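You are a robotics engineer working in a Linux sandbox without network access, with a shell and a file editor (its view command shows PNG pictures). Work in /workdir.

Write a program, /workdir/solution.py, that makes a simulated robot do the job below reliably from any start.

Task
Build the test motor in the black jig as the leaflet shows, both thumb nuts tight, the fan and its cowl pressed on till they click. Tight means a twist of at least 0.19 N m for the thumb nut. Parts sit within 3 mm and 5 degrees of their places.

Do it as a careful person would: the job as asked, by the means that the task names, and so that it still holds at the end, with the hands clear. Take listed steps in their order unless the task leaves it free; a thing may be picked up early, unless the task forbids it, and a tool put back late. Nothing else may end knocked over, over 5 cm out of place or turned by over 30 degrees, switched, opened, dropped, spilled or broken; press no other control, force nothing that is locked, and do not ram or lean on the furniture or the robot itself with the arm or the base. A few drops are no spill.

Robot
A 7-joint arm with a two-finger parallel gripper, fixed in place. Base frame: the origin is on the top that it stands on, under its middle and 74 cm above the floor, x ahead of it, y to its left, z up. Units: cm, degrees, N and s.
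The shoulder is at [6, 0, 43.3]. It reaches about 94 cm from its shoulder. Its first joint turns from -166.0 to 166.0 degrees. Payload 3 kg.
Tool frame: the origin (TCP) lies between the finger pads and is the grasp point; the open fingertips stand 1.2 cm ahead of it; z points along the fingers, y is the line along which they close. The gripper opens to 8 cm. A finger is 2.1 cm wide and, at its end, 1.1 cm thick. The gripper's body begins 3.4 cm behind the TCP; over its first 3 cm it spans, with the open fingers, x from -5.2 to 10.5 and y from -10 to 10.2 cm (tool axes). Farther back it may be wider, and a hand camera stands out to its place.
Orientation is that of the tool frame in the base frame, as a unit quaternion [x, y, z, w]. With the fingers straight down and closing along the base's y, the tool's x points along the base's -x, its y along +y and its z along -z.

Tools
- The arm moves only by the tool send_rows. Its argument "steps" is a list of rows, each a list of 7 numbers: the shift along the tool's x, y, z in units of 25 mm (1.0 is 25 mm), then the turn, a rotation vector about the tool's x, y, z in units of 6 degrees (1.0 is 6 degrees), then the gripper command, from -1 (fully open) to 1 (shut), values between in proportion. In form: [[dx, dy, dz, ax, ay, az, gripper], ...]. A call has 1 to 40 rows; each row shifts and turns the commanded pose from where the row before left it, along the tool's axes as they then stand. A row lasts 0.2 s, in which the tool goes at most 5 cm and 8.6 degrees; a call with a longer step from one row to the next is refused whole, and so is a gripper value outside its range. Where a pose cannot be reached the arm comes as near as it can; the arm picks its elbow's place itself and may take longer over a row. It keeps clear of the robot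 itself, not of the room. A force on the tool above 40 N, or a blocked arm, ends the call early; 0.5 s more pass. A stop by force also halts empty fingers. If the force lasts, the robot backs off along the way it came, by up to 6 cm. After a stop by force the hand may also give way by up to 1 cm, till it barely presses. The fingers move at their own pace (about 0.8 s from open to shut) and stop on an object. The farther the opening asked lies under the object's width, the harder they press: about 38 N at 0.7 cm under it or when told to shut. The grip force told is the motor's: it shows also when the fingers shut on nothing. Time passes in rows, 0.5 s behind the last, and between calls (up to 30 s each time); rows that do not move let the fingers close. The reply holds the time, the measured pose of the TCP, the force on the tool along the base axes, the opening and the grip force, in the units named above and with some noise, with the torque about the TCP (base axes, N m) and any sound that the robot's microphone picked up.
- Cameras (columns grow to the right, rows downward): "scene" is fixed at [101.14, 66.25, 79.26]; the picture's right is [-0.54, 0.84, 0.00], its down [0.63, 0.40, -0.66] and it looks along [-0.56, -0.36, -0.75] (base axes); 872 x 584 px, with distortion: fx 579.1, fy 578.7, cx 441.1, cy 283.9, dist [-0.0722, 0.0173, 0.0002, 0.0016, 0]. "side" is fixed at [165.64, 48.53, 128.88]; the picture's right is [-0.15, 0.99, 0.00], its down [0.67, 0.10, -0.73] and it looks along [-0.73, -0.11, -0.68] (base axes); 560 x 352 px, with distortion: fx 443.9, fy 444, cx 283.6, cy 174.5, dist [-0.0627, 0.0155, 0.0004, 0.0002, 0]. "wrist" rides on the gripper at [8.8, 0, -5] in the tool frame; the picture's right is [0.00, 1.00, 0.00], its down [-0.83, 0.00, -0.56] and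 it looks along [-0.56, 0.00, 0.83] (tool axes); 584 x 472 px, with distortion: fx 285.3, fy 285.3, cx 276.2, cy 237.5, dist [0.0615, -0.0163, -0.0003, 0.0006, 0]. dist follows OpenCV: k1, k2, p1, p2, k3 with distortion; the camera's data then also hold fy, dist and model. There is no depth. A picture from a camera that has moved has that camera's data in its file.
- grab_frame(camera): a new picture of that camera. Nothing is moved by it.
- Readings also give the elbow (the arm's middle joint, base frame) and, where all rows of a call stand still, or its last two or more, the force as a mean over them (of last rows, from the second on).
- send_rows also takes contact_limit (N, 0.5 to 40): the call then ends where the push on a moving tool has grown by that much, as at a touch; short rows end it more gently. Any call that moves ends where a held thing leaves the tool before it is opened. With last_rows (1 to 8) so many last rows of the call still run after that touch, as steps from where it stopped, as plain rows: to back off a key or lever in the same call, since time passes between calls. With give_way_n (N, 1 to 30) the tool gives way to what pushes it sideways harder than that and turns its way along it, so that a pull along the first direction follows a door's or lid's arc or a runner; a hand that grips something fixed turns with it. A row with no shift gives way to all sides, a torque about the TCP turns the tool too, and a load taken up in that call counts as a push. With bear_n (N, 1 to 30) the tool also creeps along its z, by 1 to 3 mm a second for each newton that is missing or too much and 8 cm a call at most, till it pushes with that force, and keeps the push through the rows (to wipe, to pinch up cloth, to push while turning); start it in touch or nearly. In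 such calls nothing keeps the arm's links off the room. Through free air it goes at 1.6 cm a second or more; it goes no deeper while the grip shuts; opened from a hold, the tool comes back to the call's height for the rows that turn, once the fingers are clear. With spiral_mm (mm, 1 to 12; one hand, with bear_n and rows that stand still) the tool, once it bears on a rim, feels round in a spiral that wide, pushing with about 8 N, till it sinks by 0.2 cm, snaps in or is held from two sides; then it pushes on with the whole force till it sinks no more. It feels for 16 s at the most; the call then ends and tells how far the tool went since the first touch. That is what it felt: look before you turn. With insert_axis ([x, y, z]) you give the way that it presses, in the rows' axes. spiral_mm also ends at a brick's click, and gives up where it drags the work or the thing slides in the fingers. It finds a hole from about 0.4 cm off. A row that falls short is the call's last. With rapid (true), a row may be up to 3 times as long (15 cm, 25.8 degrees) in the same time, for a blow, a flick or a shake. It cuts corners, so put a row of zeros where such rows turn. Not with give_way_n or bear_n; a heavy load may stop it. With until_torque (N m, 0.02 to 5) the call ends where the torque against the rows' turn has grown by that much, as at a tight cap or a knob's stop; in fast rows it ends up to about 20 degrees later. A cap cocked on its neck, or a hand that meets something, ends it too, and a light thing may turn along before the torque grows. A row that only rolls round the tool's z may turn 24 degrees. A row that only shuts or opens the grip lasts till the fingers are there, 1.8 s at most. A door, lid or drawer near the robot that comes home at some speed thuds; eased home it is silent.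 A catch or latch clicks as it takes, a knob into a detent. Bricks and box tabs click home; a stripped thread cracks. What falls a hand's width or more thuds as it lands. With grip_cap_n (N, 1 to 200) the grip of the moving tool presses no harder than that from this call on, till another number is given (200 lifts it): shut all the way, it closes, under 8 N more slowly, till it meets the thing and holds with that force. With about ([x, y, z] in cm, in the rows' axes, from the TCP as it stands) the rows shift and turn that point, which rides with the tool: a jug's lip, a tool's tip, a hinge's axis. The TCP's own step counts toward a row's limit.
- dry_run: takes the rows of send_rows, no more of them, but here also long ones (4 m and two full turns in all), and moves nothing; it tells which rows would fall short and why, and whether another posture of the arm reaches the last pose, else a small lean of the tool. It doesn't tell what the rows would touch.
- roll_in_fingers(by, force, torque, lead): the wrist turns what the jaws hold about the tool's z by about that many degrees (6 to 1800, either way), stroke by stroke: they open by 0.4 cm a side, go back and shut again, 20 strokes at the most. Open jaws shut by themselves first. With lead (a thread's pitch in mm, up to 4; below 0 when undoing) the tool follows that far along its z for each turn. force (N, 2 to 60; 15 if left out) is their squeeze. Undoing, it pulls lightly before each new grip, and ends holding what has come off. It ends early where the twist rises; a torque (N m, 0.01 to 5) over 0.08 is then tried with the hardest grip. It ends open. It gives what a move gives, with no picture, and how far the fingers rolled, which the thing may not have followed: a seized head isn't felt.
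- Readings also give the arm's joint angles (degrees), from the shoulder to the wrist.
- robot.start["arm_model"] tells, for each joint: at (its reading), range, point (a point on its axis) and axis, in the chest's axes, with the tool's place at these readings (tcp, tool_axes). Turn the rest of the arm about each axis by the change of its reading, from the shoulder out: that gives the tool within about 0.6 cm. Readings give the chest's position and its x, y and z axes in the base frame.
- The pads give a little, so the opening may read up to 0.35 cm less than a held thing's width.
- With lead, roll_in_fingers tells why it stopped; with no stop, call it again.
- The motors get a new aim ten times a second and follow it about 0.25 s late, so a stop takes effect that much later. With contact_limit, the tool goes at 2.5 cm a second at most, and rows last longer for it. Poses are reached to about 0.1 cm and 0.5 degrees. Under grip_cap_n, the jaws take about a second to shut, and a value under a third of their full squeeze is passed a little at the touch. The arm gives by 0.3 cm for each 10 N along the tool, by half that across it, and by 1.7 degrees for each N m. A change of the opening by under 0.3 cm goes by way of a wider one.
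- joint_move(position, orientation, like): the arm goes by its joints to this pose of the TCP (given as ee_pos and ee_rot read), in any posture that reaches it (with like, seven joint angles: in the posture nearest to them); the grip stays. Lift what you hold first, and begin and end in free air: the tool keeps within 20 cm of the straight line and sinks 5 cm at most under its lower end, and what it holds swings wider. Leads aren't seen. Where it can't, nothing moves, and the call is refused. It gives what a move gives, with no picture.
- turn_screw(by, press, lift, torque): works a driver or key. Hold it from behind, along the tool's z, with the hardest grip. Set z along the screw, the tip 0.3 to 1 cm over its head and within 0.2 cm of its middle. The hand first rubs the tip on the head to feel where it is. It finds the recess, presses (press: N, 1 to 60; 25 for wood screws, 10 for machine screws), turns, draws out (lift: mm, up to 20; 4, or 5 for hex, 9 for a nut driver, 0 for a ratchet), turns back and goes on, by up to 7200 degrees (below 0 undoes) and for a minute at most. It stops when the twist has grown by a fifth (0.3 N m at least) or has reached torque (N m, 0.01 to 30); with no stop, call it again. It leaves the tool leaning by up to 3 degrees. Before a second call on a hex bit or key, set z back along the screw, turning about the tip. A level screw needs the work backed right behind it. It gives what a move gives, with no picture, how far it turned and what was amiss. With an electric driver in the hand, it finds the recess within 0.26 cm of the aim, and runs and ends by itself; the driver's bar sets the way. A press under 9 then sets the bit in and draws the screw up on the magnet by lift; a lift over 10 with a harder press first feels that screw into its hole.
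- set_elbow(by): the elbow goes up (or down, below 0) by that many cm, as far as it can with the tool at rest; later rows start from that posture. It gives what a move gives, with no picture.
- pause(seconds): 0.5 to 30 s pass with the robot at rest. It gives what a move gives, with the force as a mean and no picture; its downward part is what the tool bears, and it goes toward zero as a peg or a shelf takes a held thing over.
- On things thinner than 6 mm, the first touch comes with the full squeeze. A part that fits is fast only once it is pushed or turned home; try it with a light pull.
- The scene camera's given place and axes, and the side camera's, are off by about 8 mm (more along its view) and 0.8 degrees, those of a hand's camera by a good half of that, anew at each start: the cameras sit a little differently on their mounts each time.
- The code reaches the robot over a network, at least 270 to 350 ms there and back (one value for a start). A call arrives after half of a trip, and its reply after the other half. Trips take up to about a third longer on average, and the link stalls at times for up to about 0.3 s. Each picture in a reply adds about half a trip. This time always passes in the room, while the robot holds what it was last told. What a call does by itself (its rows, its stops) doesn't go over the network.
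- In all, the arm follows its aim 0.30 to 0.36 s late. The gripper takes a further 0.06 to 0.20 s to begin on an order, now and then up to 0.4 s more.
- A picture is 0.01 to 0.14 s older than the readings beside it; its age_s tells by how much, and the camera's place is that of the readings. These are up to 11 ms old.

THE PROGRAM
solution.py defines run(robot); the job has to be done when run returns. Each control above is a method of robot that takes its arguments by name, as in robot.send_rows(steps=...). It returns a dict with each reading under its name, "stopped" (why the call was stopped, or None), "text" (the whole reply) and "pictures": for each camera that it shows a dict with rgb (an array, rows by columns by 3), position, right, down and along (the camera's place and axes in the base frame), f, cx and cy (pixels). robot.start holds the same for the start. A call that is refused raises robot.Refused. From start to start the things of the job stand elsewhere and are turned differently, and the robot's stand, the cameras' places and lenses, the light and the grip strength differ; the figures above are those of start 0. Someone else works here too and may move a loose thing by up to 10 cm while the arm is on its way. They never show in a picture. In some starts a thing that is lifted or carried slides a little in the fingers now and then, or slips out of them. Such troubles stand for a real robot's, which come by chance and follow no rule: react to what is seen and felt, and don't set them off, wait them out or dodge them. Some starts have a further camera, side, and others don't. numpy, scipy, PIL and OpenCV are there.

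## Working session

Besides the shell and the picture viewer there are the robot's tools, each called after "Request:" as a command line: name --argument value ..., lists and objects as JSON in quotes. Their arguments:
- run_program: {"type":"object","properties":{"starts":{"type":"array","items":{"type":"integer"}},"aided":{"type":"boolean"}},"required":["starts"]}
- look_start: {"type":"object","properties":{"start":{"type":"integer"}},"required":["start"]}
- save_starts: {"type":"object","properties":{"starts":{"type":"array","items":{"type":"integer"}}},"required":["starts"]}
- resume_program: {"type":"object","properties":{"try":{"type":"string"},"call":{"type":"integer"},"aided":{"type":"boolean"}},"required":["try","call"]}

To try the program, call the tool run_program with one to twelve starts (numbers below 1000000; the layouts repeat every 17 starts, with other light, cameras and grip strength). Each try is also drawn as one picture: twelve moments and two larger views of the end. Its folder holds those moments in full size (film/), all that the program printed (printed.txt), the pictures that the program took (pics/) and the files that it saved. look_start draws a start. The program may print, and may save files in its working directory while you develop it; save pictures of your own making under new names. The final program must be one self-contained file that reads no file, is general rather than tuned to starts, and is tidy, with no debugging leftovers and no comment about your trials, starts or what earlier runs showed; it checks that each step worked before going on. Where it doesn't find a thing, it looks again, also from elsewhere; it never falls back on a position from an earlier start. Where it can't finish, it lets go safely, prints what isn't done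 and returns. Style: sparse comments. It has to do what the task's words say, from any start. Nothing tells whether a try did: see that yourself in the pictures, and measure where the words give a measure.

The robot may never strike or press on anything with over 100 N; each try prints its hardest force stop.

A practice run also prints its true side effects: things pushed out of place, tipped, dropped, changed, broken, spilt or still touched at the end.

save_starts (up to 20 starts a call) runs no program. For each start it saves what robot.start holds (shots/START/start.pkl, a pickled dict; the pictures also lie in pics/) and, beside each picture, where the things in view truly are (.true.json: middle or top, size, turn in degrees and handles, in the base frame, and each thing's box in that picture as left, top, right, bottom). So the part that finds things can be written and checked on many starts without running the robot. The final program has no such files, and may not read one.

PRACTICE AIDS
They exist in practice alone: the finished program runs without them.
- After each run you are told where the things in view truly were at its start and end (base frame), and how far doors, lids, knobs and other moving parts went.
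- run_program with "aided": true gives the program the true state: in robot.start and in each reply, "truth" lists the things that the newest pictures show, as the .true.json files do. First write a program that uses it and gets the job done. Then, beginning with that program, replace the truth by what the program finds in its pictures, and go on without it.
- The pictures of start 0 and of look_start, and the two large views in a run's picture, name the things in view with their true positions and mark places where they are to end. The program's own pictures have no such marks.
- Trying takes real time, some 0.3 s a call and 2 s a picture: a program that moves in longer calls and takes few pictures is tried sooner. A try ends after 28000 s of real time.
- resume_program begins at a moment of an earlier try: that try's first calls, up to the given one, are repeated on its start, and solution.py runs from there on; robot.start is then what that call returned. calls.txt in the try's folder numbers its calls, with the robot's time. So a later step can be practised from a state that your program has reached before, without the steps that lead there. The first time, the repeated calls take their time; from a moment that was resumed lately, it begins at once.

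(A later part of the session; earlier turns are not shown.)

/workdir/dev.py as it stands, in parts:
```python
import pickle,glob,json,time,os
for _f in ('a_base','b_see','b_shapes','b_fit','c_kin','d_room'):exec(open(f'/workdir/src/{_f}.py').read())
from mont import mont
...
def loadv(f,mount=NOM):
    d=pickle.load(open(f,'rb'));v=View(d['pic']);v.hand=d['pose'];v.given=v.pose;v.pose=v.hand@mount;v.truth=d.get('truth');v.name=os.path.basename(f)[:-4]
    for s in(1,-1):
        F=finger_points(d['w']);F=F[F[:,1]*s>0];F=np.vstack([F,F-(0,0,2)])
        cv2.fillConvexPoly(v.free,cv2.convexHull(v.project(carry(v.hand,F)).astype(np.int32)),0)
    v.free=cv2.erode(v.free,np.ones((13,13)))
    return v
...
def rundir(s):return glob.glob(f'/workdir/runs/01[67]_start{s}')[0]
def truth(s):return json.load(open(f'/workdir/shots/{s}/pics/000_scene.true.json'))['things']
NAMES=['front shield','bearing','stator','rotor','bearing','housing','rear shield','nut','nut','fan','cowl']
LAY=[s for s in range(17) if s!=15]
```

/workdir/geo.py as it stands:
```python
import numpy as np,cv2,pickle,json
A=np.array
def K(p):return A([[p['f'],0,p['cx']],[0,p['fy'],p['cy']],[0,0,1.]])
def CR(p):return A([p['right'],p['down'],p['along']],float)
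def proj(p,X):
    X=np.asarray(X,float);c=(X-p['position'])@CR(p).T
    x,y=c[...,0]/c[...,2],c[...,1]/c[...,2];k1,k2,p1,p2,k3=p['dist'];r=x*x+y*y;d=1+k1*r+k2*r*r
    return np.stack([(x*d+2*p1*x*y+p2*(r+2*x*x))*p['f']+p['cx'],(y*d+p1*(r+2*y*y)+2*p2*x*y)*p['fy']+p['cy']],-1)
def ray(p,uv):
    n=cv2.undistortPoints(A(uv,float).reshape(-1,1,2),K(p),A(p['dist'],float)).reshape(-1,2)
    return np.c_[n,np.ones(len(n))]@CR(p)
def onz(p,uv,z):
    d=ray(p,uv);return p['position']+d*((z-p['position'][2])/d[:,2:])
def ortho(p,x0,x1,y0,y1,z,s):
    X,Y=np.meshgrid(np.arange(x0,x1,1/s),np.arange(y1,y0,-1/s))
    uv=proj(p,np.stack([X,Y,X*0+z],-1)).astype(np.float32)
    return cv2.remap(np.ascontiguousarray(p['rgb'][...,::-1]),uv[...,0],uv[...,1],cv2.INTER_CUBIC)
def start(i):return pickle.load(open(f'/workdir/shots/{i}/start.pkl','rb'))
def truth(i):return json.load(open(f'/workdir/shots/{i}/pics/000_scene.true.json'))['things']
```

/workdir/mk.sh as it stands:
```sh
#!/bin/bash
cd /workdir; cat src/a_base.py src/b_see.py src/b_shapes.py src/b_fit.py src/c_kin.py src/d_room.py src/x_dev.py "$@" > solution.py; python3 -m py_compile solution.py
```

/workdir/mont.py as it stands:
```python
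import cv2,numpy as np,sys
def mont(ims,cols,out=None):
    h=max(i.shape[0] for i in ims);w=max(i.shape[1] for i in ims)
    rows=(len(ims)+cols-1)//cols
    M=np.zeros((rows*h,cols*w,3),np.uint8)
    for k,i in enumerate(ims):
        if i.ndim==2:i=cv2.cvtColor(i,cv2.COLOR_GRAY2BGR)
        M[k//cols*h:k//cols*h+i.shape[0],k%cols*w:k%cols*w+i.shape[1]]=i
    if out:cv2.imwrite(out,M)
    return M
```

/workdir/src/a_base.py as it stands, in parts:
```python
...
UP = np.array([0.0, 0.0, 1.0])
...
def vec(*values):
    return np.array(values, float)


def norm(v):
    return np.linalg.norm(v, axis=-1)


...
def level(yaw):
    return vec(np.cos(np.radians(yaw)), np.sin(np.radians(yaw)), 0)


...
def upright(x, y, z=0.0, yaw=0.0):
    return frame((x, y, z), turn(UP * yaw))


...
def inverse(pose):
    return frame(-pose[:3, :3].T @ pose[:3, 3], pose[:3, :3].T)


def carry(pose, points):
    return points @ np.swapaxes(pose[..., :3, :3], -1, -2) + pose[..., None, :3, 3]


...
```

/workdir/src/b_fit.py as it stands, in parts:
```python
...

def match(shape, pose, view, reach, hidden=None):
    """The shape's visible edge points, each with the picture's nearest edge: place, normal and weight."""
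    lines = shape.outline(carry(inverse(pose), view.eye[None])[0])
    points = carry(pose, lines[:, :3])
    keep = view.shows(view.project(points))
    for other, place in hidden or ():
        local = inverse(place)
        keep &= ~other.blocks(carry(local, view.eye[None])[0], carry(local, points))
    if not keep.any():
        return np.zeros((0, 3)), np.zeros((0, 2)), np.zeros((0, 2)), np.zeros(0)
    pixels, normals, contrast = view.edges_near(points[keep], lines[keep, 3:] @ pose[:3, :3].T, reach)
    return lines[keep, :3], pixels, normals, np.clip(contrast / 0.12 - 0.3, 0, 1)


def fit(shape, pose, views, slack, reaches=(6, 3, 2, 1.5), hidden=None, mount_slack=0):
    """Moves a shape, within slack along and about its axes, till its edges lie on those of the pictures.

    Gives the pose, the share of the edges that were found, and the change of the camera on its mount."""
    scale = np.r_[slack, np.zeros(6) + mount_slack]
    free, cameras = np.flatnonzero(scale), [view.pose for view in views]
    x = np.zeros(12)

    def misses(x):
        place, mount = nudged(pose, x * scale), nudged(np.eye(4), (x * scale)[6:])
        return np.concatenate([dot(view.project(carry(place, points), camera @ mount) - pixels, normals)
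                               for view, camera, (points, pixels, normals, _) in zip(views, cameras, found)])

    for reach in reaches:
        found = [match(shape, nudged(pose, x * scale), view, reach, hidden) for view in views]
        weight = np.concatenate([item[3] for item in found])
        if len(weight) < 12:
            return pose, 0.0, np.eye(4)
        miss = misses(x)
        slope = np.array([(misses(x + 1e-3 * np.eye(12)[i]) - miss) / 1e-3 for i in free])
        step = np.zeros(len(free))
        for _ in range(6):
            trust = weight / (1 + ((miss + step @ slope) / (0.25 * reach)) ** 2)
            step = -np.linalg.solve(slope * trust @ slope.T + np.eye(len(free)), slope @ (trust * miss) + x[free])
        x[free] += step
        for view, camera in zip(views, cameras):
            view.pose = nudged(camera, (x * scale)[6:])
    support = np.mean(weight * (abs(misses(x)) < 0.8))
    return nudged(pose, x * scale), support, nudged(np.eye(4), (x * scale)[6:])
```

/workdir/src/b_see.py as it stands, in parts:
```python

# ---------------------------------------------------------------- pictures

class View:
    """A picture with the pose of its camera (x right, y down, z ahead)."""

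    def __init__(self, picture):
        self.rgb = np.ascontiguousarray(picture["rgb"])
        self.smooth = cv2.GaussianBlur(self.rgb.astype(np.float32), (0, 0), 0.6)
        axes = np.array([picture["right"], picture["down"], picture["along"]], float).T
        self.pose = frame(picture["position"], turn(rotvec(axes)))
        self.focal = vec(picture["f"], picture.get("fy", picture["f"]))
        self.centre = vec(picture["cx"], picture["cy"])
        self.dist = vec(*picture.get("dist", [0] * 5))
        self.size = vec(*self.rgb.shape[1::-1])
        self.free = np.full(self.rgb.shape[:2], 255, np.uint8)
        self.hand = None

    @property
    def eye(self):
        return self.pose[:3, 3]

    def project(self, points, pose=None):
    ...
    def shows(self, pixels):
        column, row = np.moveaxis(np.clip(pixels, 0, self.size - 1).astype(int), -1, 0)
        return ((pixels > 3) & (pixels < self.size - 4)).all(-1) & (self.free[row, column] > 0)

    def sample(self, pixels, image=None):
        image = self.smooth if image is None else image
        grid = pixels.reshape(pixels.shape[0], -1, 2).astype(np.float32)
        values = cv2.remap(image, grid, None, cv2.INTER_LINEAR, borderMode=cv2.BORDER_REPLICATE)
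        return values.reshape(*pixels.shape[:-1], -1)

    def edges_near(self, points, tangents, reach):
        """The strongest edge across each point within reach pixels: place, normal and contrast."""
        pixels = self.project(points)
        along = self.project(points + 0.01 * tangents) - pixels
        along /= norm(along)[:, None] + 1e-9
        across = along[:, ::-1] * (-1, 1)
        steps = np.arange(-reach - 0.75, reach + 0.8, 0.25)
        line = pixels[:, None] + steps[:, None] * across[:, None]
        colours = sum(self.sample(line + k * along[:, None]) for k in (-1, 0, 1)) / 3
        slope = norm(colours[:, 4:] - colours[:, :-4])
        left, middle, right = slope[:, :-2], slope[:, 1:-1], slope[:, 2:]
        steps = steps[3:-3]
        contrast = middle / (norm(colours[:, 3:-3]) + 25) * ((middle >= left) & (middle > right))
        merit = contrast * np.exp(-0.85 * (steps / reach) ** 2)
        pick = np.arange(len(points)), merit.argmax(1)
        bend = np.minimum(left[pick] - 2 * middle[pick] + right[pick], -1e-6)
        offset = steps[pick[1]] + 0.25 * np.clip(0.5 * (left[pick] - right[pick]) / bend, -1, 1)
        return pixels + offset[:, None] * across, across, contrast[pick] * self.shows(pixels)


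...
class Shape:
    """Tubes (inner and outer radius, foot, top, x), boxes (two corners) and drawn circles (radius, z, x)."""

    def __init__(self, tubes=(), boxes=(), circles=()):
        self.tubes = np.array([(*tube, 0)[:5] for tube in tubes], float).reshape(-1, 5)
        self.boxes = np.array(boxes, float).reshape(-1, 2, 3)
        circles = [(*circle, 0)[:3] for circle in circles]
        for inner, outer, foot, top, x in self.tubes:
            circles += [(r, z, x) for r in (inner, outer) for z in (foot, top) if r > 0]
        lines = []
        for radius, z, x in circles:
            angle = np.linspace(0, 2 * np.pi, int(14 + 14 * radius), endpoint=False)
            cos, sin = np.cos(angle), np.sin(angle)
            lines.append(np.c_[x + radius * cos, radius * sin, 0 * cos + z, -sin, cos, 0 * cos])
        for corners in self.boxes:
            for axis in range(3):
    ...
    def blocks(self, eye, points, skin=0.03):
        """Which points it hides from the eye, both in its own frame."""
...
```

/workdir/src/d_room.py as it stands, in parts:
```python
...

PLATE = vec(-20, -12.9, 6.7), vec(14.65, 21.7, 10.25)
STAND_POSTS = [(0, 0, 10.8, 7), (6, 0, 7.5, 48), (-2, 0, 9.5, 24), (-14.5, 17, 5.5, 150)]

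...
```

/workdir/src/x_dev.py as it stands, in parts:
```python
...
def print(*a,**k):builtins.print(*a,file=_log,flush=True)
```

View /workdir/v/a.png

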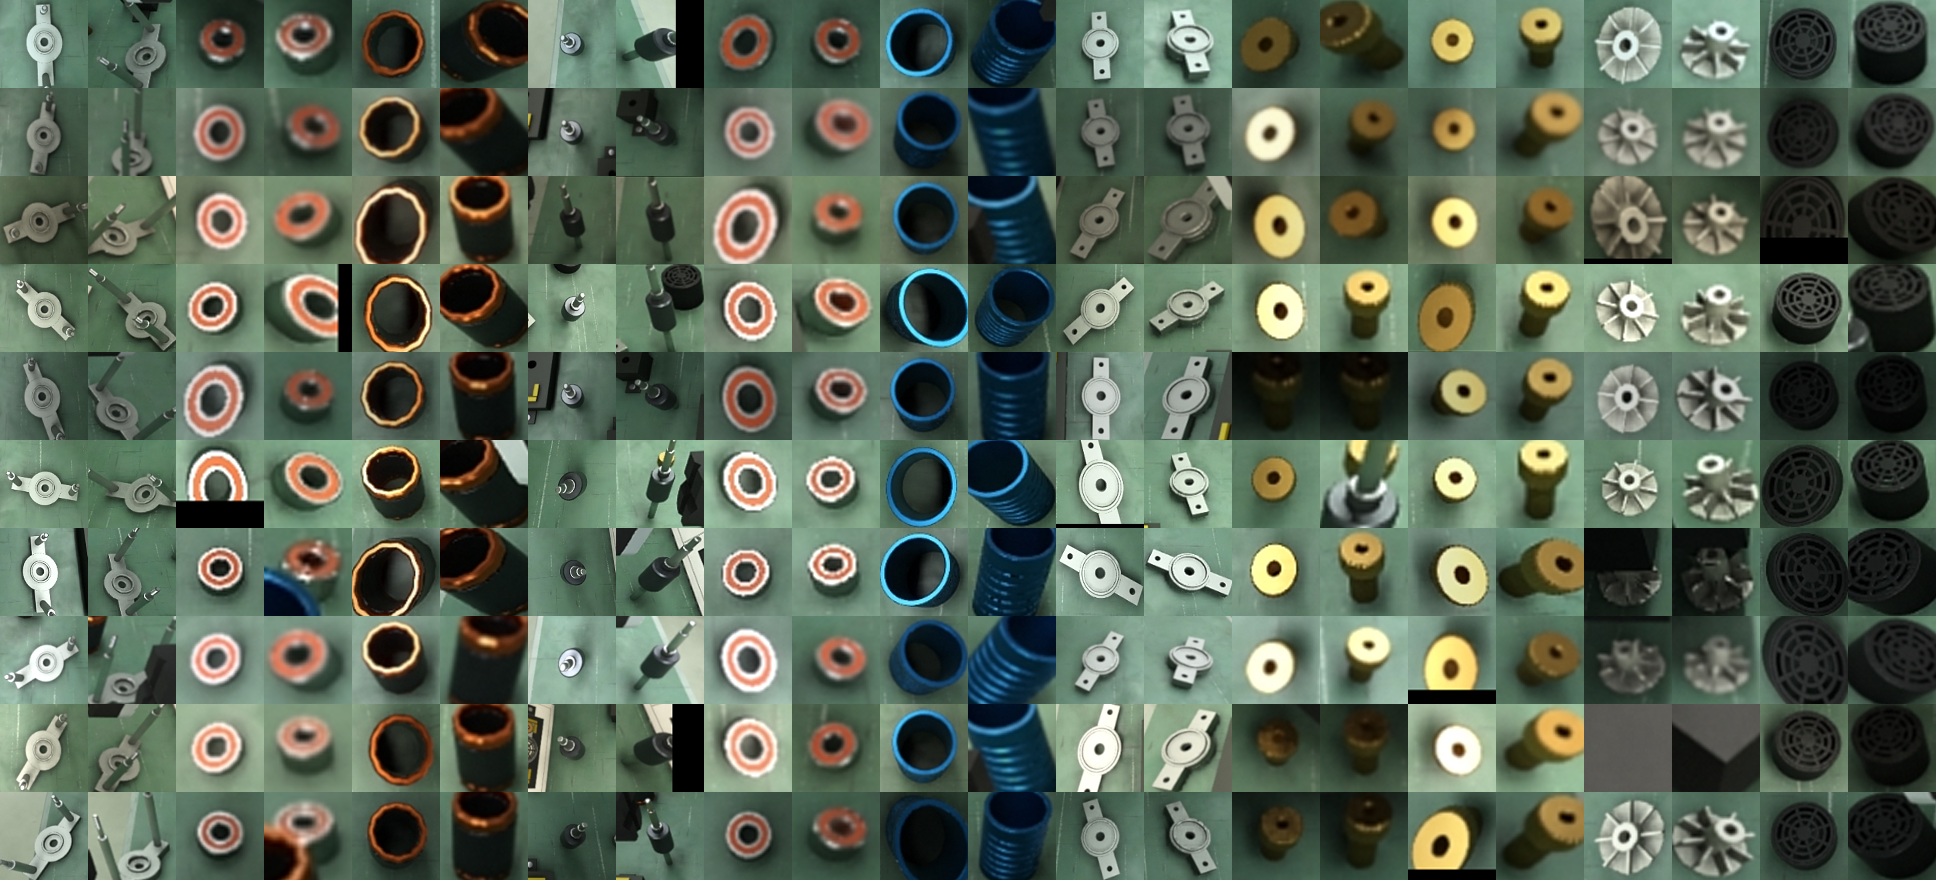

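```bash
cd /workdir && cat > t16.py <<'E'
from dev import *
cal=pickle.load(open('cal.pkl','rb'))
def ring(r,z,n=12):return np.array([level(a)*r+UP*z for a in np.arange(n)*360/n])
SP={'front shield':[ring(2.2,1)],'bearing':[ring(.9,1.2)],'stator':[ring(2,5),ring(1,2.5)],'rotor':[ring(1.1,6.85),ring(.6,5.3)],'housing':[ring(2.6,6.2),ring(2.6,3)],'rear shield':[ring(1.6,1.3)],'nut':[ring(.8,3)],'fan':[ring(1.4,.5)],'cowl':[ring(2,3),ring(2,1.5)]}
D={}
for s in LAY:
    J,M=cal[s];V=[loadv(f,M) for f in sorted(glob.glob(rundir(s)+'/[su]*.pkl'))]
    g=carry(J,np.stack(np.meshgrid(np.arange(-30,31,2),np.arange(-12,20,2),[0]),-1).reshape(-1,3))
    ms=[]
    for v in V:
        u=v.project(g);k=v.shows(u)
        if k.sum()>30:ms.append(np.median(v.sample(u[k][None])[0],0))
    m=np.median(ms,0);print(s,m,np.round(np.array(ms)[:,1]),np.log(m[1]/np.sqrt(m[0]*m[2])).round(2),np.log(m[0]/m[2]).round(2))
    def feat(c):
        l=np.log((c+6)/(m+6));return np.c_[l[:,0]-l[:,2],l[:,1]-(l[:,0]+l[:,2])/2,l.mean(1)]
    for v in V:
        u=v.project(g);k=v.shows(u)
        if k.any():D.setdefault('mat',[]).append(feat(v.sample(u[k][None])[0]))
        for t,n in zip(truth(s),NAMES):
            for i,P in enumerate(SP[n]):
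                u=v.project(P+(*t['centre'][:2],0));k=v.shows(u)
                if k.all() and v.name[0]=='s':D.setdefault(n+str(i),[]).append(feat(v.sample(u[None])[0]))
for k,x in D.items():
    x=np.vstack(x);print('%-14s'%k,*[np.percentile(x[:,i],[10,25,50,75,90]).round(2) for i in range(3)])
E
python3 t16.py
```

```text
0 [ 90.808 126.149 104.625] [121. 126. 120. 155. 147. 150. 137. 133. 125. 103.  89. 142. 121.] 0.26 -0.14
1 [112.292 128.638  97.263] [122. 129. 131. 144. 142. 130. 142. 135. 103. 114.  92. 101. 104.] 0.21 0.14
2 [ 87.896 108.087  91.049] [118. 112. 104. 125. 135. 122. 125. 108. 101. 103.  82.  94.  97.] 0.19 -0.04
3 [ 86.228 113.09   90.182] [110. 109.  99. 144. 122. 117. 113. 114.  84. 103. 111. 118. 133.] 0.25 -0.04
4 [80.788 98.656 75.758] [132. 119.  99. 131. 133. 135. 122.  85.  77.  95.  85.  61.  80.] 0.23 0.06
5 [121.879 145.179 117.187] [141. 144. 145. 162. 175. 172. 184. 171. 138. 139. 145.  98. 112.] 0.19 0.04
6 [102.147 132.833 103.248] [133. 121. 141. 168. 168. 149. 122. 133. 106. 113. 116.] 0.26 -0.01
7 [ 85.674 113.81   95.436] [118. 107. 103. 121. 115. 123. 114. 119. 116. 107.  86.  91.  98.] 0.23 -0.11
8 [ 84.006 108.991  92.45 ] [110. 108.  99. 128. 117. 122. 122. 115. 108.  79.  94. 101.] 0.21 -0.1
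9 [119.361 149.26  122.94 ] [136. 155. 149. 178. 175. 171. 151. 147. 150. 145. 131. 129. 147.] 0.21 -0.03
10 [113.153 145.332 119.404] [143. 142. 148. 158. 162. 174. 150. 143. 143. 129.] 0.22 -0.05
11 [ 97.122 126.695  95.889] [125. 124. 128. 158. 146. 139. 133. 146. 116. 110. 109. 121.] 0.27 0.01
12 [109.349 139.646 119.833] [142. 123. 140. 140. 144. 140. 153. 146. 127. 144. 133. 115. 113.] 0.2 -0.09
13 [106.427 140.27  116.397] [158. 140. 144. 145. 147. 144. 152. 135. 121. 112. 126.  95. 100.] 0.23 -0.09
14 [119.816 151.207 131.48 ] [151. 144. 133. 167. 173. 164. 174. 160. 146. 135. 159. 116. 126.] 0.19 -0.09
16 [ 80.787 105.283  83.025] [116. 105. 100. 132. 130. 119. 117. 118.  91.  86.  98. 105.  98.] 0.25 -0.03
mat            [-0.04 -0.02  0.    0.03  0.1 ] [-0.11 -0.05 -0.01  0.02  0.06] [-0.6  -0.25  0.02  0.19  0.33]
front shield0  [0.05 0.07 0.08 0.09 0.1 ] [-0.18 -0.16 -0.15 -0.14 -0.12] [0.03 0.16 0.4  0.58 0.65]
stator0        [0.38 0.63 1.   1.28 1.41] [-0.22 -0.2  -0.18 -0.13 -0.1 ] [-0.83 -0.57 -0.22  0.24  0.51]
stator1        [-0.06  0.08  0.47  1.12  1.47] [-0.24 -0.18 -0.12 -0.07 -0.03] [-2.36 -1.82 -1.42 -0.88 -0.29]
rotor0         [-0.04 -0.02 -0.01  0.    0.03] [-0.21 -0.19 -0.17 -0.14 -0.08] [-0.97 -0.81 -0.45  0.25  0.48]
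rotor1         [-0.07 -0.04 -0.02  0.01  0.05] [-0.2  -0.18 -0.15 -0.11 -0.03] [-1.21 -1.02 -0.64 -0.16  0.21]
bearing0       [0.38 0.49 0.67 0.86 1.04] [-0.36 -0.34 -0.32 -0.29 -0.26] [-0.2  -0.01  0.2   0.36  0.47]
rear shield0   [0.05 0.07 0.08 0.09 0.1 ] [-0.18 -0.17 -0.15 -0.14 -0.13] [0.01 0.22 0.47 0.58 0.66]
nut0           [0.26 0.5  0.88 1.   1.06] [-0.1  -0.03  0.01  0.03  0.05] [-0.52 -0.22  0.19  0.58  0.73]
fan0           [0.1  0.13 0.15 0.17 0.19] [-0.19 -0.17 -0.15 -0.13 -0.11] [-0.76 -0.29  0.13  0.37  0.56]
cowl0          [0.01 0.04 0.06 0.08 0.09] [-0.19 -0.17 -0.15 -0.13 -0.11] [-1.98 -1.68 -1.37 -1.04 -0.75]
cowl1          [0.01 0.03 0.05 0.07 0.08] [-0.19 -0.17 -0.14 -0.11 -0.06] [-1.94 -1.66 -1.32 -0.95 -0.66]
housing0       [-1.34 -1.25 -1.1  -0.94 -0.78] [-0.01  0.03  0.06  0.09  0.12] [-0.84 -0.66 -0.26  0.08  0.3 ]
housing1       [-1.57 -1.39 -1.19 -0.91 -0.71] [0.   0.05 0.09 0.15 0.24] [-1.97 -1.63 -1.25 -0.92 -0.55]
```

```bash
cd /workdir && python3 - <<'E'
from dev import *
import geo
cal=pickle.load(open('cal.pkl','rb'))
ims=[]
for s in LAY:
    st=geo.start(s);v=View(st['pictures']['scene']);J=cal[s][0]
    im=cv2.resize(v.rgb[...,::-1],(480,321),interpolation=cv2.INTER_AREA);cv2.putText(im,str(s),(5,20),0,.7,(0,255,255),2);ims.append(im)
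    lf=[t for t in truth(s) if t['name']=='leaflet']
    print(s,'cam',carry(inverse(J),v.eye[None])[0].round(),'base',inverse(J)[:2,3].round(),'start',carry(inverse(J),vec(st['ee_pos'])).round(),[(carry(inverse(J),vec(t['centre']))[0].round(1),t['size']) for t in lf])
mont(ims,4,'v/a.png')
E
```

```text
0 cam [ 68. -19.  79.] base [-50.   6.] start [[-14. -30.  32.]] []
1 cam [54. 35. 89.] base [-50. -16.] start [[  0. -13.  33.]] [(array([ 17.3, -32.5,  13.3]), [42.0, 19.3, 26.5])]
2 cam [65.  8. 83.] base [-50.   4.] start [[ 1. 28. 25.]] []
3 cam [ 85. -61.  95.] base [-50.  -4.] start [[-12.  27.  30.]] [(array([-19.6,  30.3,  13.3]), [42.0, 19.3, 26.5])]
4 cam [49. 43. 71.] base [-40.   4.] start [[-17. -39.  31.]] [(array([  9.9, -39. ,  13.3]), [42.0, 19.3, 26.5])]
5 cam [63. 20. 71.] base [-50.   4.] start [[-2. 14. 31.]] []
6 cam [80. 28. 71.] base [-45.   1.] start [[ 1. 15. 25.]] [(array([-16. ,  37.9,  13.3]), [42.0, 19.3, 26.5])]
7 cam [57. 53. 68.] base [-50.   4.] start [[-2.  1. 28.]] []
8 cam [46. 19. 92.] base [-50.  -6.] start [[ -3. -35.  33.]] [(array([ 17.4, -36.7,  13.3]), [42.0, 19.3, 26.5])]
9 cam [64. 29. 82.] base [-50.   4.] start [[-5. 37. 30.]] []
10 cam [-44.  35.  87.] base [50. -6.] start [[ 14. -38.  29.]] [(array([ 20.7, -34.4,  13.3]), [42.0, 19.3, 26.5])]
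11 cam [-97. -43.  93.] base [40. 16.] start [[ 5. 37. 29.]] [(array([-8.7, 38.3, 13.3]), [42.0, 19.3, 26.5])]
12 cam [ 73.  30. 121.] base [-50. -26.] start [[-29.  12.  29.]] []
13 cam [58. 37. 81.] base [-50.   4.] start [[-19. -31.  31.]] [(array([ 18.3, -32.7,  13.3]), [42.0, 19.3, 26.5])]
14 cam [53. 29. 80.] base [-50. -26.] start [[-21.  19.  31.]] []
16 cam [-73. -28.  64.] base [50. -4.] start [[  4. -21.  34.]] []
```

View /workdir/v/a.png

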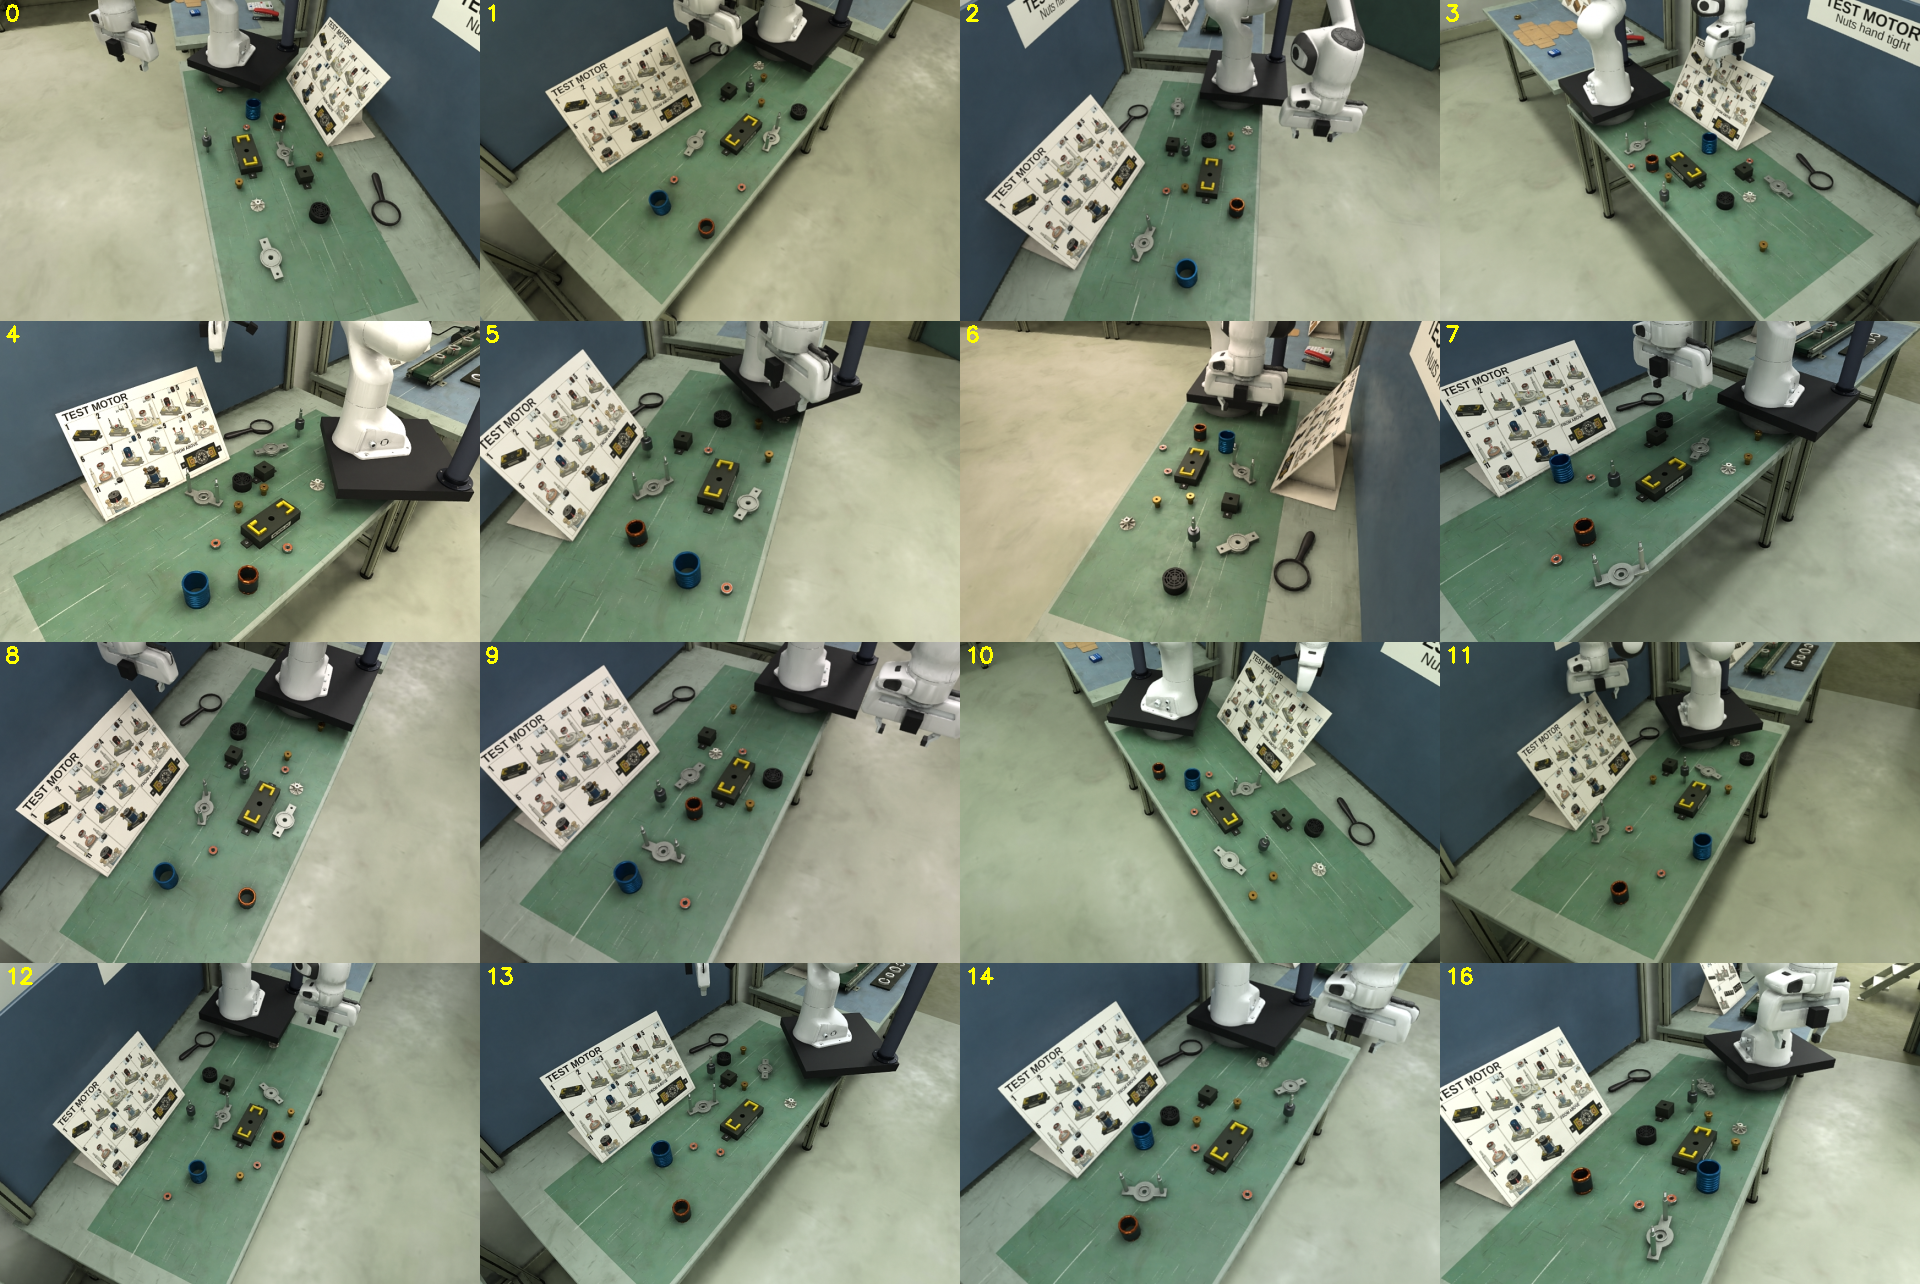

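```bash
cd /workdir && python3 - <<'E'
s=open('src/b_see.py').read()
s=s.replace('''class View:
''','''# Lowest and highest warmth, greenness and lightness, as logarithms against the mat's.
COLOURS = {
    "mat": ((-0.15, -0.08, -9), (0.15, 0.2, 0.7)),
    "pale": ((0.0, -0.3, -0.6), (0.3, -0.115, 9)),
    "grey": ((-0.15, -0.3, -9), (0.2, -0.115, 9)),
    "dark": ((-0.2, -0.3, -9), (0.3, 0.1, -0.8)),
    "blue": ((-9, -0.1, -9), (-0.55, 0.4, 9)),
    "yellow": ((0.3, -0.1, -9), (9, 0.6, 9)),
    "copper": ((0.4, -0.3, -9), (9, -0.08, 9)),
    "orange": ((0.3, -9, -9), (9, -0.22, 9)),
}
COLOUR_BLUR = vec(0.12, 0.045, 0.35)


class View:
''')
s=s.replace('''        self.hand = None

''','''        self.hand = None
        self.maps = {}

''')
s=s.replace('''    def edges_near(''','''    def colour(self, name):
        """How well each pixel fits a colour, from 0 to 1."""
        if not self.maps:
            red, green, blue = np.moveaxis(np.log(self.smooth + 6), -1, 0)
            tones = np.stack([red - blue, green - (red + blue) / 2, (red + green + blue) / 3], -1)
            plain = tones[(abs(tones[..., 0]) < 0.3) & (green > 4)].reshape(-1, 3)
            mat = plain[plain[:, 1] >= 0.72 * np.percentile(plain[:, 1], 95)] if len(plain) else vec((0, 0.2, 4.7))
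            self.maps["tones"] = tones - np.median(mat, 0)
        if name not in self.maps:
            low, high = COLOURS[name]
            beyond = np.maximum(low - self.maps["tones"], self.maps["tones"] - high) / COLOUR_BLUR
            self.maps[name] = np.clip(1 - beyond.max(-1), 0, 1).astype(np.float32)
        return self.maps[name]

    def edges_near(''')
s=s.replace('''        grid = pixels.reshape(pixels.shape[0], -1, 2).astype(np.float32)
        values = cv2.remap(image, grid, None, cv2.INTER_LINEAR, borderMode=cv2.BORDER_REPLICATE)
        return values.reshape(*pixels.shape[:-1], -1)
''','''        count = pixels.size // 2
        grid = np.resize(pixels.astype(np.float32), (count // 256 + 1, 256, 2))
        values = cv2.remap(image, grid, None, cv2.INTER_LINEAR, borderMode=cv2.BORDER_REPLICATE)
        return values.reshape(-1, *image.shape[2:])[:count].reshape(pixels.shape[:-1] + image.shape[2:])
''')
s=s.replace('''circles (radius, z, x)."""

    def __init__(self, tubes=(), boxes=(), circles=()):
''','''circles (radius, z, x).

    Spots are pairs of a colour and the points where it shows."""

    def __init__(self, tubes=(), boxes=(), circles=(), spots=(), period=0):
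        self.spots, self.period = [(colour, np.vstack(points)) for colour, *points in spots], period
''')
open('src/b_see.py','w').write(s)
E
cat > src/b_shapes.py <<'E'


def both_ends(*items):
    return [(*item[:-1], side * item[-1]) for item in items for side in (-1, 1)]


def mirrored(*boxes):
    return [np.sort(np.array(box) * (sx, sy, 1), 0) for box in boxes for sx in (-1, 1)
            for sy in ((-1, 1) if box[0][1] > 0 else (1,))]


def ring(radius, z, count=8):
    return np.array([level(angle) * radius + UP * z for angle in np.arange(count) * 360 / count])


def fourfold(*points):
    return np.array([(sx * x, sy * y, z) for x, y, z in points for sx in (-1, 1) for sy in (-1, 1)])


STUD = 4.6
SHAPES = {
    "jig": Shape(
        boxes=[((-7.5, -3.5, 0), (7.5, 3.5, 3))], circles=[(0.8, 3)], period=180,
        spots=[("yellow", fourfold((6.25, 0.6, 3.6), (6.25, 1.6, 3.6), (5.1, 1.7, 3.6), (4.1, 1.7, 3.6))),
               ("grey", fourfold((2, 1, 3), (2, 2.8, 3), (6, 2.9, 3)))]),
    "block": Shape(
        boxes=[((-2, -2, 0), (2, 2, 3.5))], period=90,
        spots=[("dark", fourfold((1.6, 1.6, 3.3), (1.6, 1.6, 0.3)))]),
    "leaflet": Shape(
        boxes=[((-21, 0, 0), (21, 0.1, 29.7))], period=360,
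        spots=[("pale", [(x, 0, z) for x in np.linspace(-20.3, 20.3, 7) for z in (0.6, 29.1)],
                [(x, 0, z) for x in (-20.4, 20.4) for z in range(3, 28, 6)])]),
    "front shield": Shape(
        tubes=[(0.62, 1.4, 0, 0.75), (1.38, 2.85, 0, 1.0), (1.38, 1.65, 1.0, 1.3)]
        + both_ends((0, 0.55, 1.0, 7.2, STUD), (0, 0.3, 7.2, 9.4, STUD)),
        boxes=mirrored(((2.5, -1.2, 0), (5.7, 1.2, 1.0))), period=180,
        spots=[("pale", ring(2.3, 1)), ("pale", fourfold((3.5, 0.8, 1), (5.3, 0.8, 1))),
               ("mat", fourfold((4.2, 2.2, 0.5), (1, 3.7, 0.5)))]),
    "bearing": Shape(
        tubes=[(0.52, 1.3, 0, 1.2)], circles=[(0.72, 1.2), (1.08, 1.2)],
        spots=[("orange", ring(0.9, 1.2)), ("mat", ring(2, 1.2))]),
    "stator": Shape(
        tubes=[(1.72, 2.3, 0.65, 4.35), (1.78, 2.24, 4.35, 5.0), (1.78, 2.24, 0, 0.65)],
        spots=[("copper", ring(2, 4.8)), ("dark", ring(1, 2.5))]),
    "rotor": Shape(
        tubes=[(0, 0.5, 0, 10), (0, 1.55, 4.0, 6.85), (0, 0.75, 3.2, 7.65), (0, 0.35, 10, 11.3)],
        spots=[("grey", ring(1.15, 4.3), ring(1.15, 6.6)), ("mat", ring(2.9, 5.4))]),
    "housing": Shape(tubes=[(2.4, 2.8, 0, 6.2)], spots=[("blue", ring(2.6, 6), ring(2.6, 3))]),
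    "rear shield": Shape(
        tubes=[(0.62, 2.85, 0.3, 1.3), (2.2, 2.5, 1.3, 1.6)],
        boxes=mirrored(((2.5, -1.2, 0.3), (5.7, 1.2, 1.28))), circles=both_ends((0.37, 1.28, STUD)), period=180,
        spots=[("pale", ring(1.8, 1.3)), ("pale", fourfold((3.5, 0.8, 1.3), (5.3, 0.8, 1.3))),
               ("mat", fourfold((4.2, 2.2, 0.8), (1, 3.7, 0.8)))]),
    "nut": Shape(
        tubes=[(0.36, 1.25, 2.05, 3), (0.36, 0.8, 0, 2.05)],
        spots=[("yellow", ring(0.85, 2.7), ring(0.5, 0.8, 4)), ("mat", ring(2.2, 2))]),
    "fan": Shape(
        tubes=[(0.37, 0.8, 0.2, 2), (0.37, 2.1, 0, 0.2)],
        spots=[("grey", ring(1.7, 0.3), ring(0.58, 2, 4)), ("mat", ring(2.8, 0.3))]),
    "cowl": Shape(
        tubes=[(0, 2.85, 0, 3)], circles=[(r, 3) for r in (0.66, 1.08, 1.33, 1.72, 1.96, 2.34, 2.66)],
        spots=[("dark", ring(2.5, 2.8), ring(2.5, 0.3))]),
}
JIG_FITTINGS = Shape(boxes=mirrored(((5.7, -2.1, 3), (6.7, 2.1, 3.7)), ((3.6, 1.25, 3), (5.7, 2.1, 3.7)),
                                    ((7.5, -1.4, 0), (10.5, 1.4, 0.4))))
PLATE = vec(-20, -12.9, 6.7), vec(14.65, 21.7, 10.25)
STAND = Shape(boxes=[PLATE], tubes=[(0, 10.8, 0, 7), (0, 7.5, 10, 48, 6)])
E
python3 - <<'E'
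s=open('/workdir/src/d_room.py').read()
s=s.replace("PLATE = vec(-20, -12.9, 6.7), vec(14.65, 21.7, 10.25)\n","")
open('/workdir/src/d_room.py','w').write(s)
E
cat > src/b_find.py <<'E'


def likeness(shape, poses, views, hidden=(), groups=None):
    """For each pose, how well the pictures show the shape's colours there; with three, the worst is left out."""
    middles = carry(poses, shape.spots[0][1].mean(0)[None])[:, 0]
    scores = np.full((len(views), len(poses)), np.nan)
    for score, view in zip(scores, views):
        seen = np.flatnonzero(view.shows(view.project(middles)))
        seen = seen[~behind(hidden, view.eye, middles[seen])]
        score[seen] = 1
        for colour, points in shape.spots[:groups]:
            share = view.sample(view.project(carry(poses[seen], points)), view.colour(colour)).mean(1)
            score[seen] *= np.minimum(share / 0.65, 1) if colour == "mat" else share
    count = np.isfinite(scores).sum(0)
    worst = np.where(count > 2, np.nan_to_num(scores, nan=1).min(0), 0)
    return (np.nansum(scores, 0) - worst) / np.maximum(count - (count > 2), 1)


def grid(middle, length, width, step):
    """Places on the bench round a pose."""
    x, y = np.meshgrid(*(np.arange(-side / 2, side / 2 + 1e-6, step) for side in (length, width)))
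    return carry(middle, np.c_[x.ravel(), y.ravel(), 0 * x.ravel()])


def spread(places, yaws, rest=np.eye(4)):
    poses = np.tile([upright(0, 0, 0, yaw) @ rest for yaw in yaws], (len(places), 1, 1, 1))
    poses[..., :3, 3] += places[:, None]
    return poses.reshape(-1, 4, 4)


def peaks(poses, scores, count, apart=2.0):
    found = []
    while len(found) < count and len(scores) and scores.max() > 0.05:
        found.append(poses[scores.argmax()])
        others = norm(poses[:, :2, 3] - found[-1][:2, 3]) > apart
        poses, scores = poses[others], scores[others]
    return found


def search(shape, places, views, hidden=(), count=4):
    """The best matches for a shape standing on one of the places, as merit and pose."""
    rough = likeness(shape, spread(places, [0]), views, hidden, groups=1)
    places = places[np.argsort(-rough)[:min(1500, (rough > 0.1).sum())]]
    poses = spread(places, np.arange(0, shape.period or 1, 10))
    found = []
    for pose in peaks(poses, likeness(shape, poses, views, hidden), count):
        near = [view for view in views if view.shows(view.project(pose[:3, 3]))]
        pose, support, _ = fit(shape, pose, near, (0.4, 0.4, 0, 0, 0, 5 * bool(shape.period)), (3, 2, 1.5), hidden)
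        found.append((support * likeness(shape, pose[None], near, hidden)[0], pose, support))
    return sorted(found, key=lambda item: -item[0])
E
python3 - <<'E'
s=open('/workdir/src/b_fit.py').read()
s=s.replace('''def match(shape, pose, view, reach, hidden=None):''','''def behind(things, eye, points):
    hidden = np.zeros(len(points), bool)
    for shape, pose in things:
        local = inverse(pose)
        hidden |= shape.blocks(carry(local, eye[None])[0], carry(local, points))
    return hidden


def match(shape, pose, view, reach, hidden=()):''').replace('''    keep = view.shows(view.project(points))
    for other, place in hidden or ():
        local = inverse(place)
        keep &= ~other.blocks(carry(local, view.eye[None])[0], carry(local, points))
''','''    keep = view.shows(view.project(points)) & ~behind(hidden, view.eye, points)
''').replace("hidden=None","hidden=()").replace('''        weight = np.concatenate([item[3] for item in found])
        if len''','''        weight = np.concatenate([np.zeros(0)] + [item[3] for item in found])
        if len''')
open('/workdir/src/b_fit.py','w').write(s)
E
sed -i "s/'b_fit',/'b_fit','b_find',/" dev.py; sed -i 's#src/b_fit.py#src/b_fit.py src/b_find.py#' mk.sh
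cat >> dev.py <<'E'
def bench(s,J):
    c=np.array([t['centre'] for t in truth(s)[:11]]);return J@upright(0,0,0,180*(carry(inverse(J),c)[:,1].mean()<0))
E
cat > t17.py <<'E'
from dev import *
import sys
cal=pickle.load(open('cal.pkl','rb'))
for s in (map(int,sys.argv[1:]) if sys.argv[1:] else LAY):
    t0=time.time()
    J,M=cal[s];V=[loadv(f,M) for f in sorted(glob.glob(rundir(s)+'/[su]*.pkl'))];B=bench(s,J)
    hid=[(STAND,np.eye(4)),(SHAPES['jig'],J)]
    P=grid(B@upright(0,7),100,46,.4);out=[]
    T=[(n,vec(*t['centre'][:2])) for t,n in zip(truth(s),NAMES)]
    for n in list(dict.fromkeys(NAMES))+['block']:
        f=search(SHAPES[n],P,V,hid)
        def who(p):
            d=[norm(p[:2,3]-c) for m,c in T];i=np.argmin(d)
            return (T[i][0],d[i]) if d[i]<3 else ('?',9)
        good=[(m,who(p)[1]) for m,p,su in f if who(p)[0]==n];bad=[(m,who(p)[0]) for m,p,su in f if who(p)[0]!=n]
        k=NAMES.count(n)
        out.append(n[:4]+' '+','.join('%d%s'%(m*100,'' if d<.12 else '(%.1f)'%d) for m,d in good[:k])+('MISS' if len(good)<k else '')+'/'+','.join('%d%s'%(m*100,w[:2]) for m,w in bad[:1+(n=='block')]))
    print(s,'%.0fs'%(time.time()-t0),' '.join(out))
E
python3 t17.py
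```

```text
0 13s fron 48/22re bear 62,58/4st stat 20/0? roto MISS/7? hous 68/ rear 62/21fr nut 53,45(0.1)/ fan 66/31co cowl MISS/0? bloc /8?,1?
1 12s fron 53/19re bear 51,50/2st stat 20/1? roto MISS/15co hous 61(0.1)/6? rear 57/27fr nut 56,42/ fan 58/10? cowl MISS/4? bloc /10?,1?
2 12s fron 43/14re bear 47,41/5st stat 18/0? roto MISS/1? hous 68/3? rear 32/17fr nut 43,32/ fan 49/11? cowl MISS/9? bloc /19?,12?
3 13s fron 38/18re bear 42,35/4st stat 12/ roto MISS/8? hous 65/ rear 44/17fr nut 59(0.2),33/ fan 62(0.1)/21co cowl MISS/3? bloc /7?,5?
4 12s fron 28/16re bear 52,44/4st stat 11/ roto MISS/3? hous 67/ rear 36/20fr nut 38,23(0.3)/ fan 55/17co cowl MISS/8? bloc /3?,3?
5 12s fron 48/15re bear 49,45/5? stat 21(0.2)/ roto MISS/5? hous 59/ rear 46(0.1)/22fr nut 41(0.2),30/ fan 34/19co cowl MISS/9? bloc /14fa,8?
6 12s fron 50/18re bear 56,55/3st stat 19/ roto MISS/10? hous 67/ rear 61/22fr nut 65(0.1),65/12? fan 72/9? cowl MISS/11? bloc /11?,5?
7 13s fron 57/17re bear 64,58/6? stat 30/2? roto MISS/17co hous 68/4? rear 51/18fr nut 49,43/ fan 53/26co cowl 62/13? bloc /31?,21?
8 12s fron 47/18re bear 60,56(0.1)/5st stat 28/0nu roto MISS/19co hous 68/3? rear 52/16fr nut 55,28/ fan 71/22co cowl MISS/3? bloc /1?,0?
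9 14s fron 46/16re bear 46,43(0.2)/4st stat 18/1? roto MISS/18co hous 62(0.1)/ rear 46/27fr nut 55,16(0.4)/ fan 45/11? cowl MISS/23? bloc /23?,14?
10 10s fron 44/21re bear 55,53/8? stat 9(0.2)/1? roto MISS/20? hous 55/ rear 63/23fr nut 70,64/17? fan 66/21co cowl MISS/8? bloc /11?,1?
11 11s fron 45/14re bear 59,55/8? stat 26(0.2)/ roto MISS/2? hous 73/ rear 47/20fr nut 46,33(0.2)/ fan 49/18fr cowl MISS/13? bloc /10?,9?
12 13s fron 53/19re bear 60,52/6st stat 12(0.2)/ roto MISS/18? hous 67/ rear 52/20fr nut 53(0.1),25(0.2)/ fan 57/18co cowl MISS/6? bloc /15?,4?
13 12s fron 48/16re bear 65,61/4? stat 14(0.5)/2? roto MISS/10? hous 77/ rear 49/20fr nut 47,36(0.1)/16? fan 51/21co cowl MISS/17? bloc /5?,5?
14 12s fron 42/12re bear 53,48/5st stat 21/2? roto MISS/1? hous 57/ rear 51/16fr nut 42,38(0.1)/ fan 58/16co cowl MISS/4? bloc /3?,2?
16 12s fron 34/17re bear 45,38/4st stat 24/ roto MISS/3? hous 61/ rear 39/24fr nut 53,19(0.3)/ fan 49/13? cowl MISS/3? bloc /2?,2?
```

```bash
cd /workdir && python3 - <<'E'
s=open('src/b_shapes.py').read()
s=s.replace('''spots=[("dark", fourfold((1.6, 1.6, 3.3), (1.6, 1.6, 0.3)))]),''','''spots=[("dark", ring(1.6, 3.3), ring(1.6, 0.3)), ("mat", ring(4, 2)), ("dark", fourfold((1.7, 1.7, 3.3)))]),''')
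s=s.replace('''spots=[("dark", ring(2.5, 2.8), ring(2.5, 0.3))]),''','''spots=[("dark", ring(2.5, 2.8), ring(2.5, 0.3)), ("mat", ring(4, 1.5))]),''')
s=s.replace('''spots=[("pale", ring(2.3, 1)), ("pale", fourfold((3.5, 0.8, 1), (5.3, 0.8, 1))),
               ("mat", fourfold((4.2, 2.2, 0.5), (1, 3.7, 0.5)))]),''','''spots=[("pale", ring(2.3, 1)), ("mat", ring(3.8, 0.5)), ("pale", fourfold((3.5, 0.8, 1), (5.3, 0.8, 1)))]),''')
s=s.replace('''spots=[("pale", ring(1.8, 1.3)), ("pale", fourfold((3.5, 0.8, 1.3), (5.3, 0.8, 1.3))),
               ("mat", fourfold((4.2, 2.2, 0.8), (1, 3.7, 0.8)))]),''','''spots=[("pale", ring(1.8, 1.3)), ("mat", ring(3.8, 0.8)), ("pale", fourfold((3.5, 0.8, 1.3), (5.3, 0.8, 1.3)))]),''')
open('src/b_shapes.py','w').write(s)
s=open('src/b_find.py').read()
s=s.replace("groups=1)","groups=2)")
s=s.replace('''        for colour, points in shape.spots[:groups]:
''','''        for colour, points in shape.spots[:groups]:
            seen = seen[score[seen] > 0.02]
''')
open('src/b_find.py','w').write(s)
E
python3 t17.py
```

```text
0 13s fron 48/22re bear 62,58/4st stat 20/0? roto MISS/17co hous 68/ rear 61/21fr nut 53,45(0.1)/ fan 66/31co cowl MISS/1? bloc /1?,1?
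1 11s fron 50/19re bear 51,50/2st stat 20/1? roto MISS/10re hous 61(0.1)/6? rear 57/25fr nut 56,42/ fan 58/10? cowl MISS/3? bloc /11?,0?
2 10s fron 42/13re bear 47,41/5st stat 18/0? roto MISS/13co hous 68/3? rear 29(0.2)/17fr nut 43,32/ fan 49/11? cowl MISS/9? bloc /17?,15?
3 12s fron 37/18re bear 42,35/4st stat 12/ roto MISS/14co hous 65/ rear 44/16fr nut 59(0.2),33/ fan 62(0.1)/21co cowl MISS/4? bloc /2?,1?
4 12s fron 28/15re bear 52,44/4st stat 11/ roto MISS/14co hous 67/ rear 35/20fr nut 38,23(0.3)/ fan 55/17co cowl MISS/6? bloc /5?,2?
5 10s fron 48/14re bear 49,45/5? stat 21(0.2)/ roto MISS/11co hous 59/ rear 44(0.1)/22fr nut 41(0.2),30/ fan 34/19co cowl 37(0.2)/9? bloc /7?,3?
6 9s fron 49/18re bear 56,55/3st stat 19/ roto MISS/20co hous 67/ rear 61/22fr nut 65(0.1),65/12? fan 72/9? cowl MISS/11? bloc /16?,4?
7 12s fron 27(0.4)/16re bear 64,58/6? stat 30/2? roto MISS/17co hous 68/4? rear 46/20fr nut 49,43/ fan 53/26co cowl 61/4? bloc /23?,23co
8 9s fron 47/16re bear 60,56(0.1)/5st stat 28/0nu roto 15(0.5)/19co hous 68/3? rear 45/16fr nut 55,28/ fan 71/22co cowl MISS/3? bloc /10?,0?
9 12s fron 45/16re bear 46,43(0.2)/4st stat 18/1? roto MISS/18co hous 62(0.1)/ rear 46/27fr nut 55,16(0.4)/ fan 45/11? cowl MISS/5? bloc /19?,4?
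10 9s fron 46/21re bear 55,53/8? stat 9(0.2)/1? roto MISS/20? hous 55/ rear 63/23fr nut 70,65/17? fan 66/21co cowl 67/4? bloc /10?,1?
11 11s fron 45/15re bear 59,55/8? stat 26(0.2)/ roto MISS/4? hous 73/ rear 44/20fr nut 46,33(0.2)/ fan 49/18fr cowl MISS/8? bloc /9?,4?
12 11s fron 53/19re bear 60,52/6st stat 12(0.2)/ roto MISS/17co hous 67/ rear 52/20fr nut 53(0.1),25(0.2)/ fan 57/18co cowl MISS/9? bloc /19?,9?
13 13s fron 48/16re bear 65,61/4? stat 14(0.5)/2? roto 40(0.1)/20co hous 77/ rear 49/20fr nut 47,36(0.1)/16? fan 51/21co cowl MISS/3? bloc /3?,2?
14 13s fron 42/13re bear 53,48/5st stat 21/2? roto 25(0.3)/20co hous 57/ rear 51/16fr nut 42,40(0.1)/ fan 58/16co cowl 48/4? bloc /25co,3?
16 13s fron 23(0.2)/17re bear 45,38/4st stat 24/ roto MISS/14co hous 61/ rear 39/24fr nut 49,19(0.3)/ fan 49/13? cowl MISS/3? bloc /5?,3?
```

```bash
cd /workdir && cat > t18.py <<'E'
from dev import *
import sys
cal=pickle.load(open('cal.pkl','rb'))
ims=[]
for s in map(int,sys.argv[1:]):
    J,M=cal[s];V=[loadv(f,M) for f in sorted(glob.glob(rundir(s)+'/[su]*.pkl'))];B=bench(s,J)
    hid=[(STAND,np.eye(4)),(SHAPES['jig'],J)]
    P=grid(B@upright(0,7),100,46,.4)
    for n in('rotor','cowl'):
        L=likeness(SHAPES[n],spread(P,[0]),V,hid).reshape(-1,251)
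        im=cv2.resize(cv2.cvtColor((L*255).astype(np.uint8),8),None,fx=2,fy=2)
        c=carry(inverse(B),vec(truth(s)[NAMES.index(n)]['centre']))[0];cv2.circle(im,(int((c[0]+50)*5),int((c[1]+16)*5)),16,(0,0,255));ims.append(im)
    v=V[5];ims+=[cv2.resize(x,(292,236)) for x in(v.rgb[...,::-1],(np.dstack([v.colour('dark'),v.colour('mat'),v.colour('grey')])*255).astype(np.uint8))]
cv2.imwrite('v/a.png',np.vstack([np.hstack([i[:230] for i in ims[k:k+4]]) for k in range(0,len(ims),4)]))
E
python3 t18.py 0 1 2 4 9
```

```text
(no output)
```

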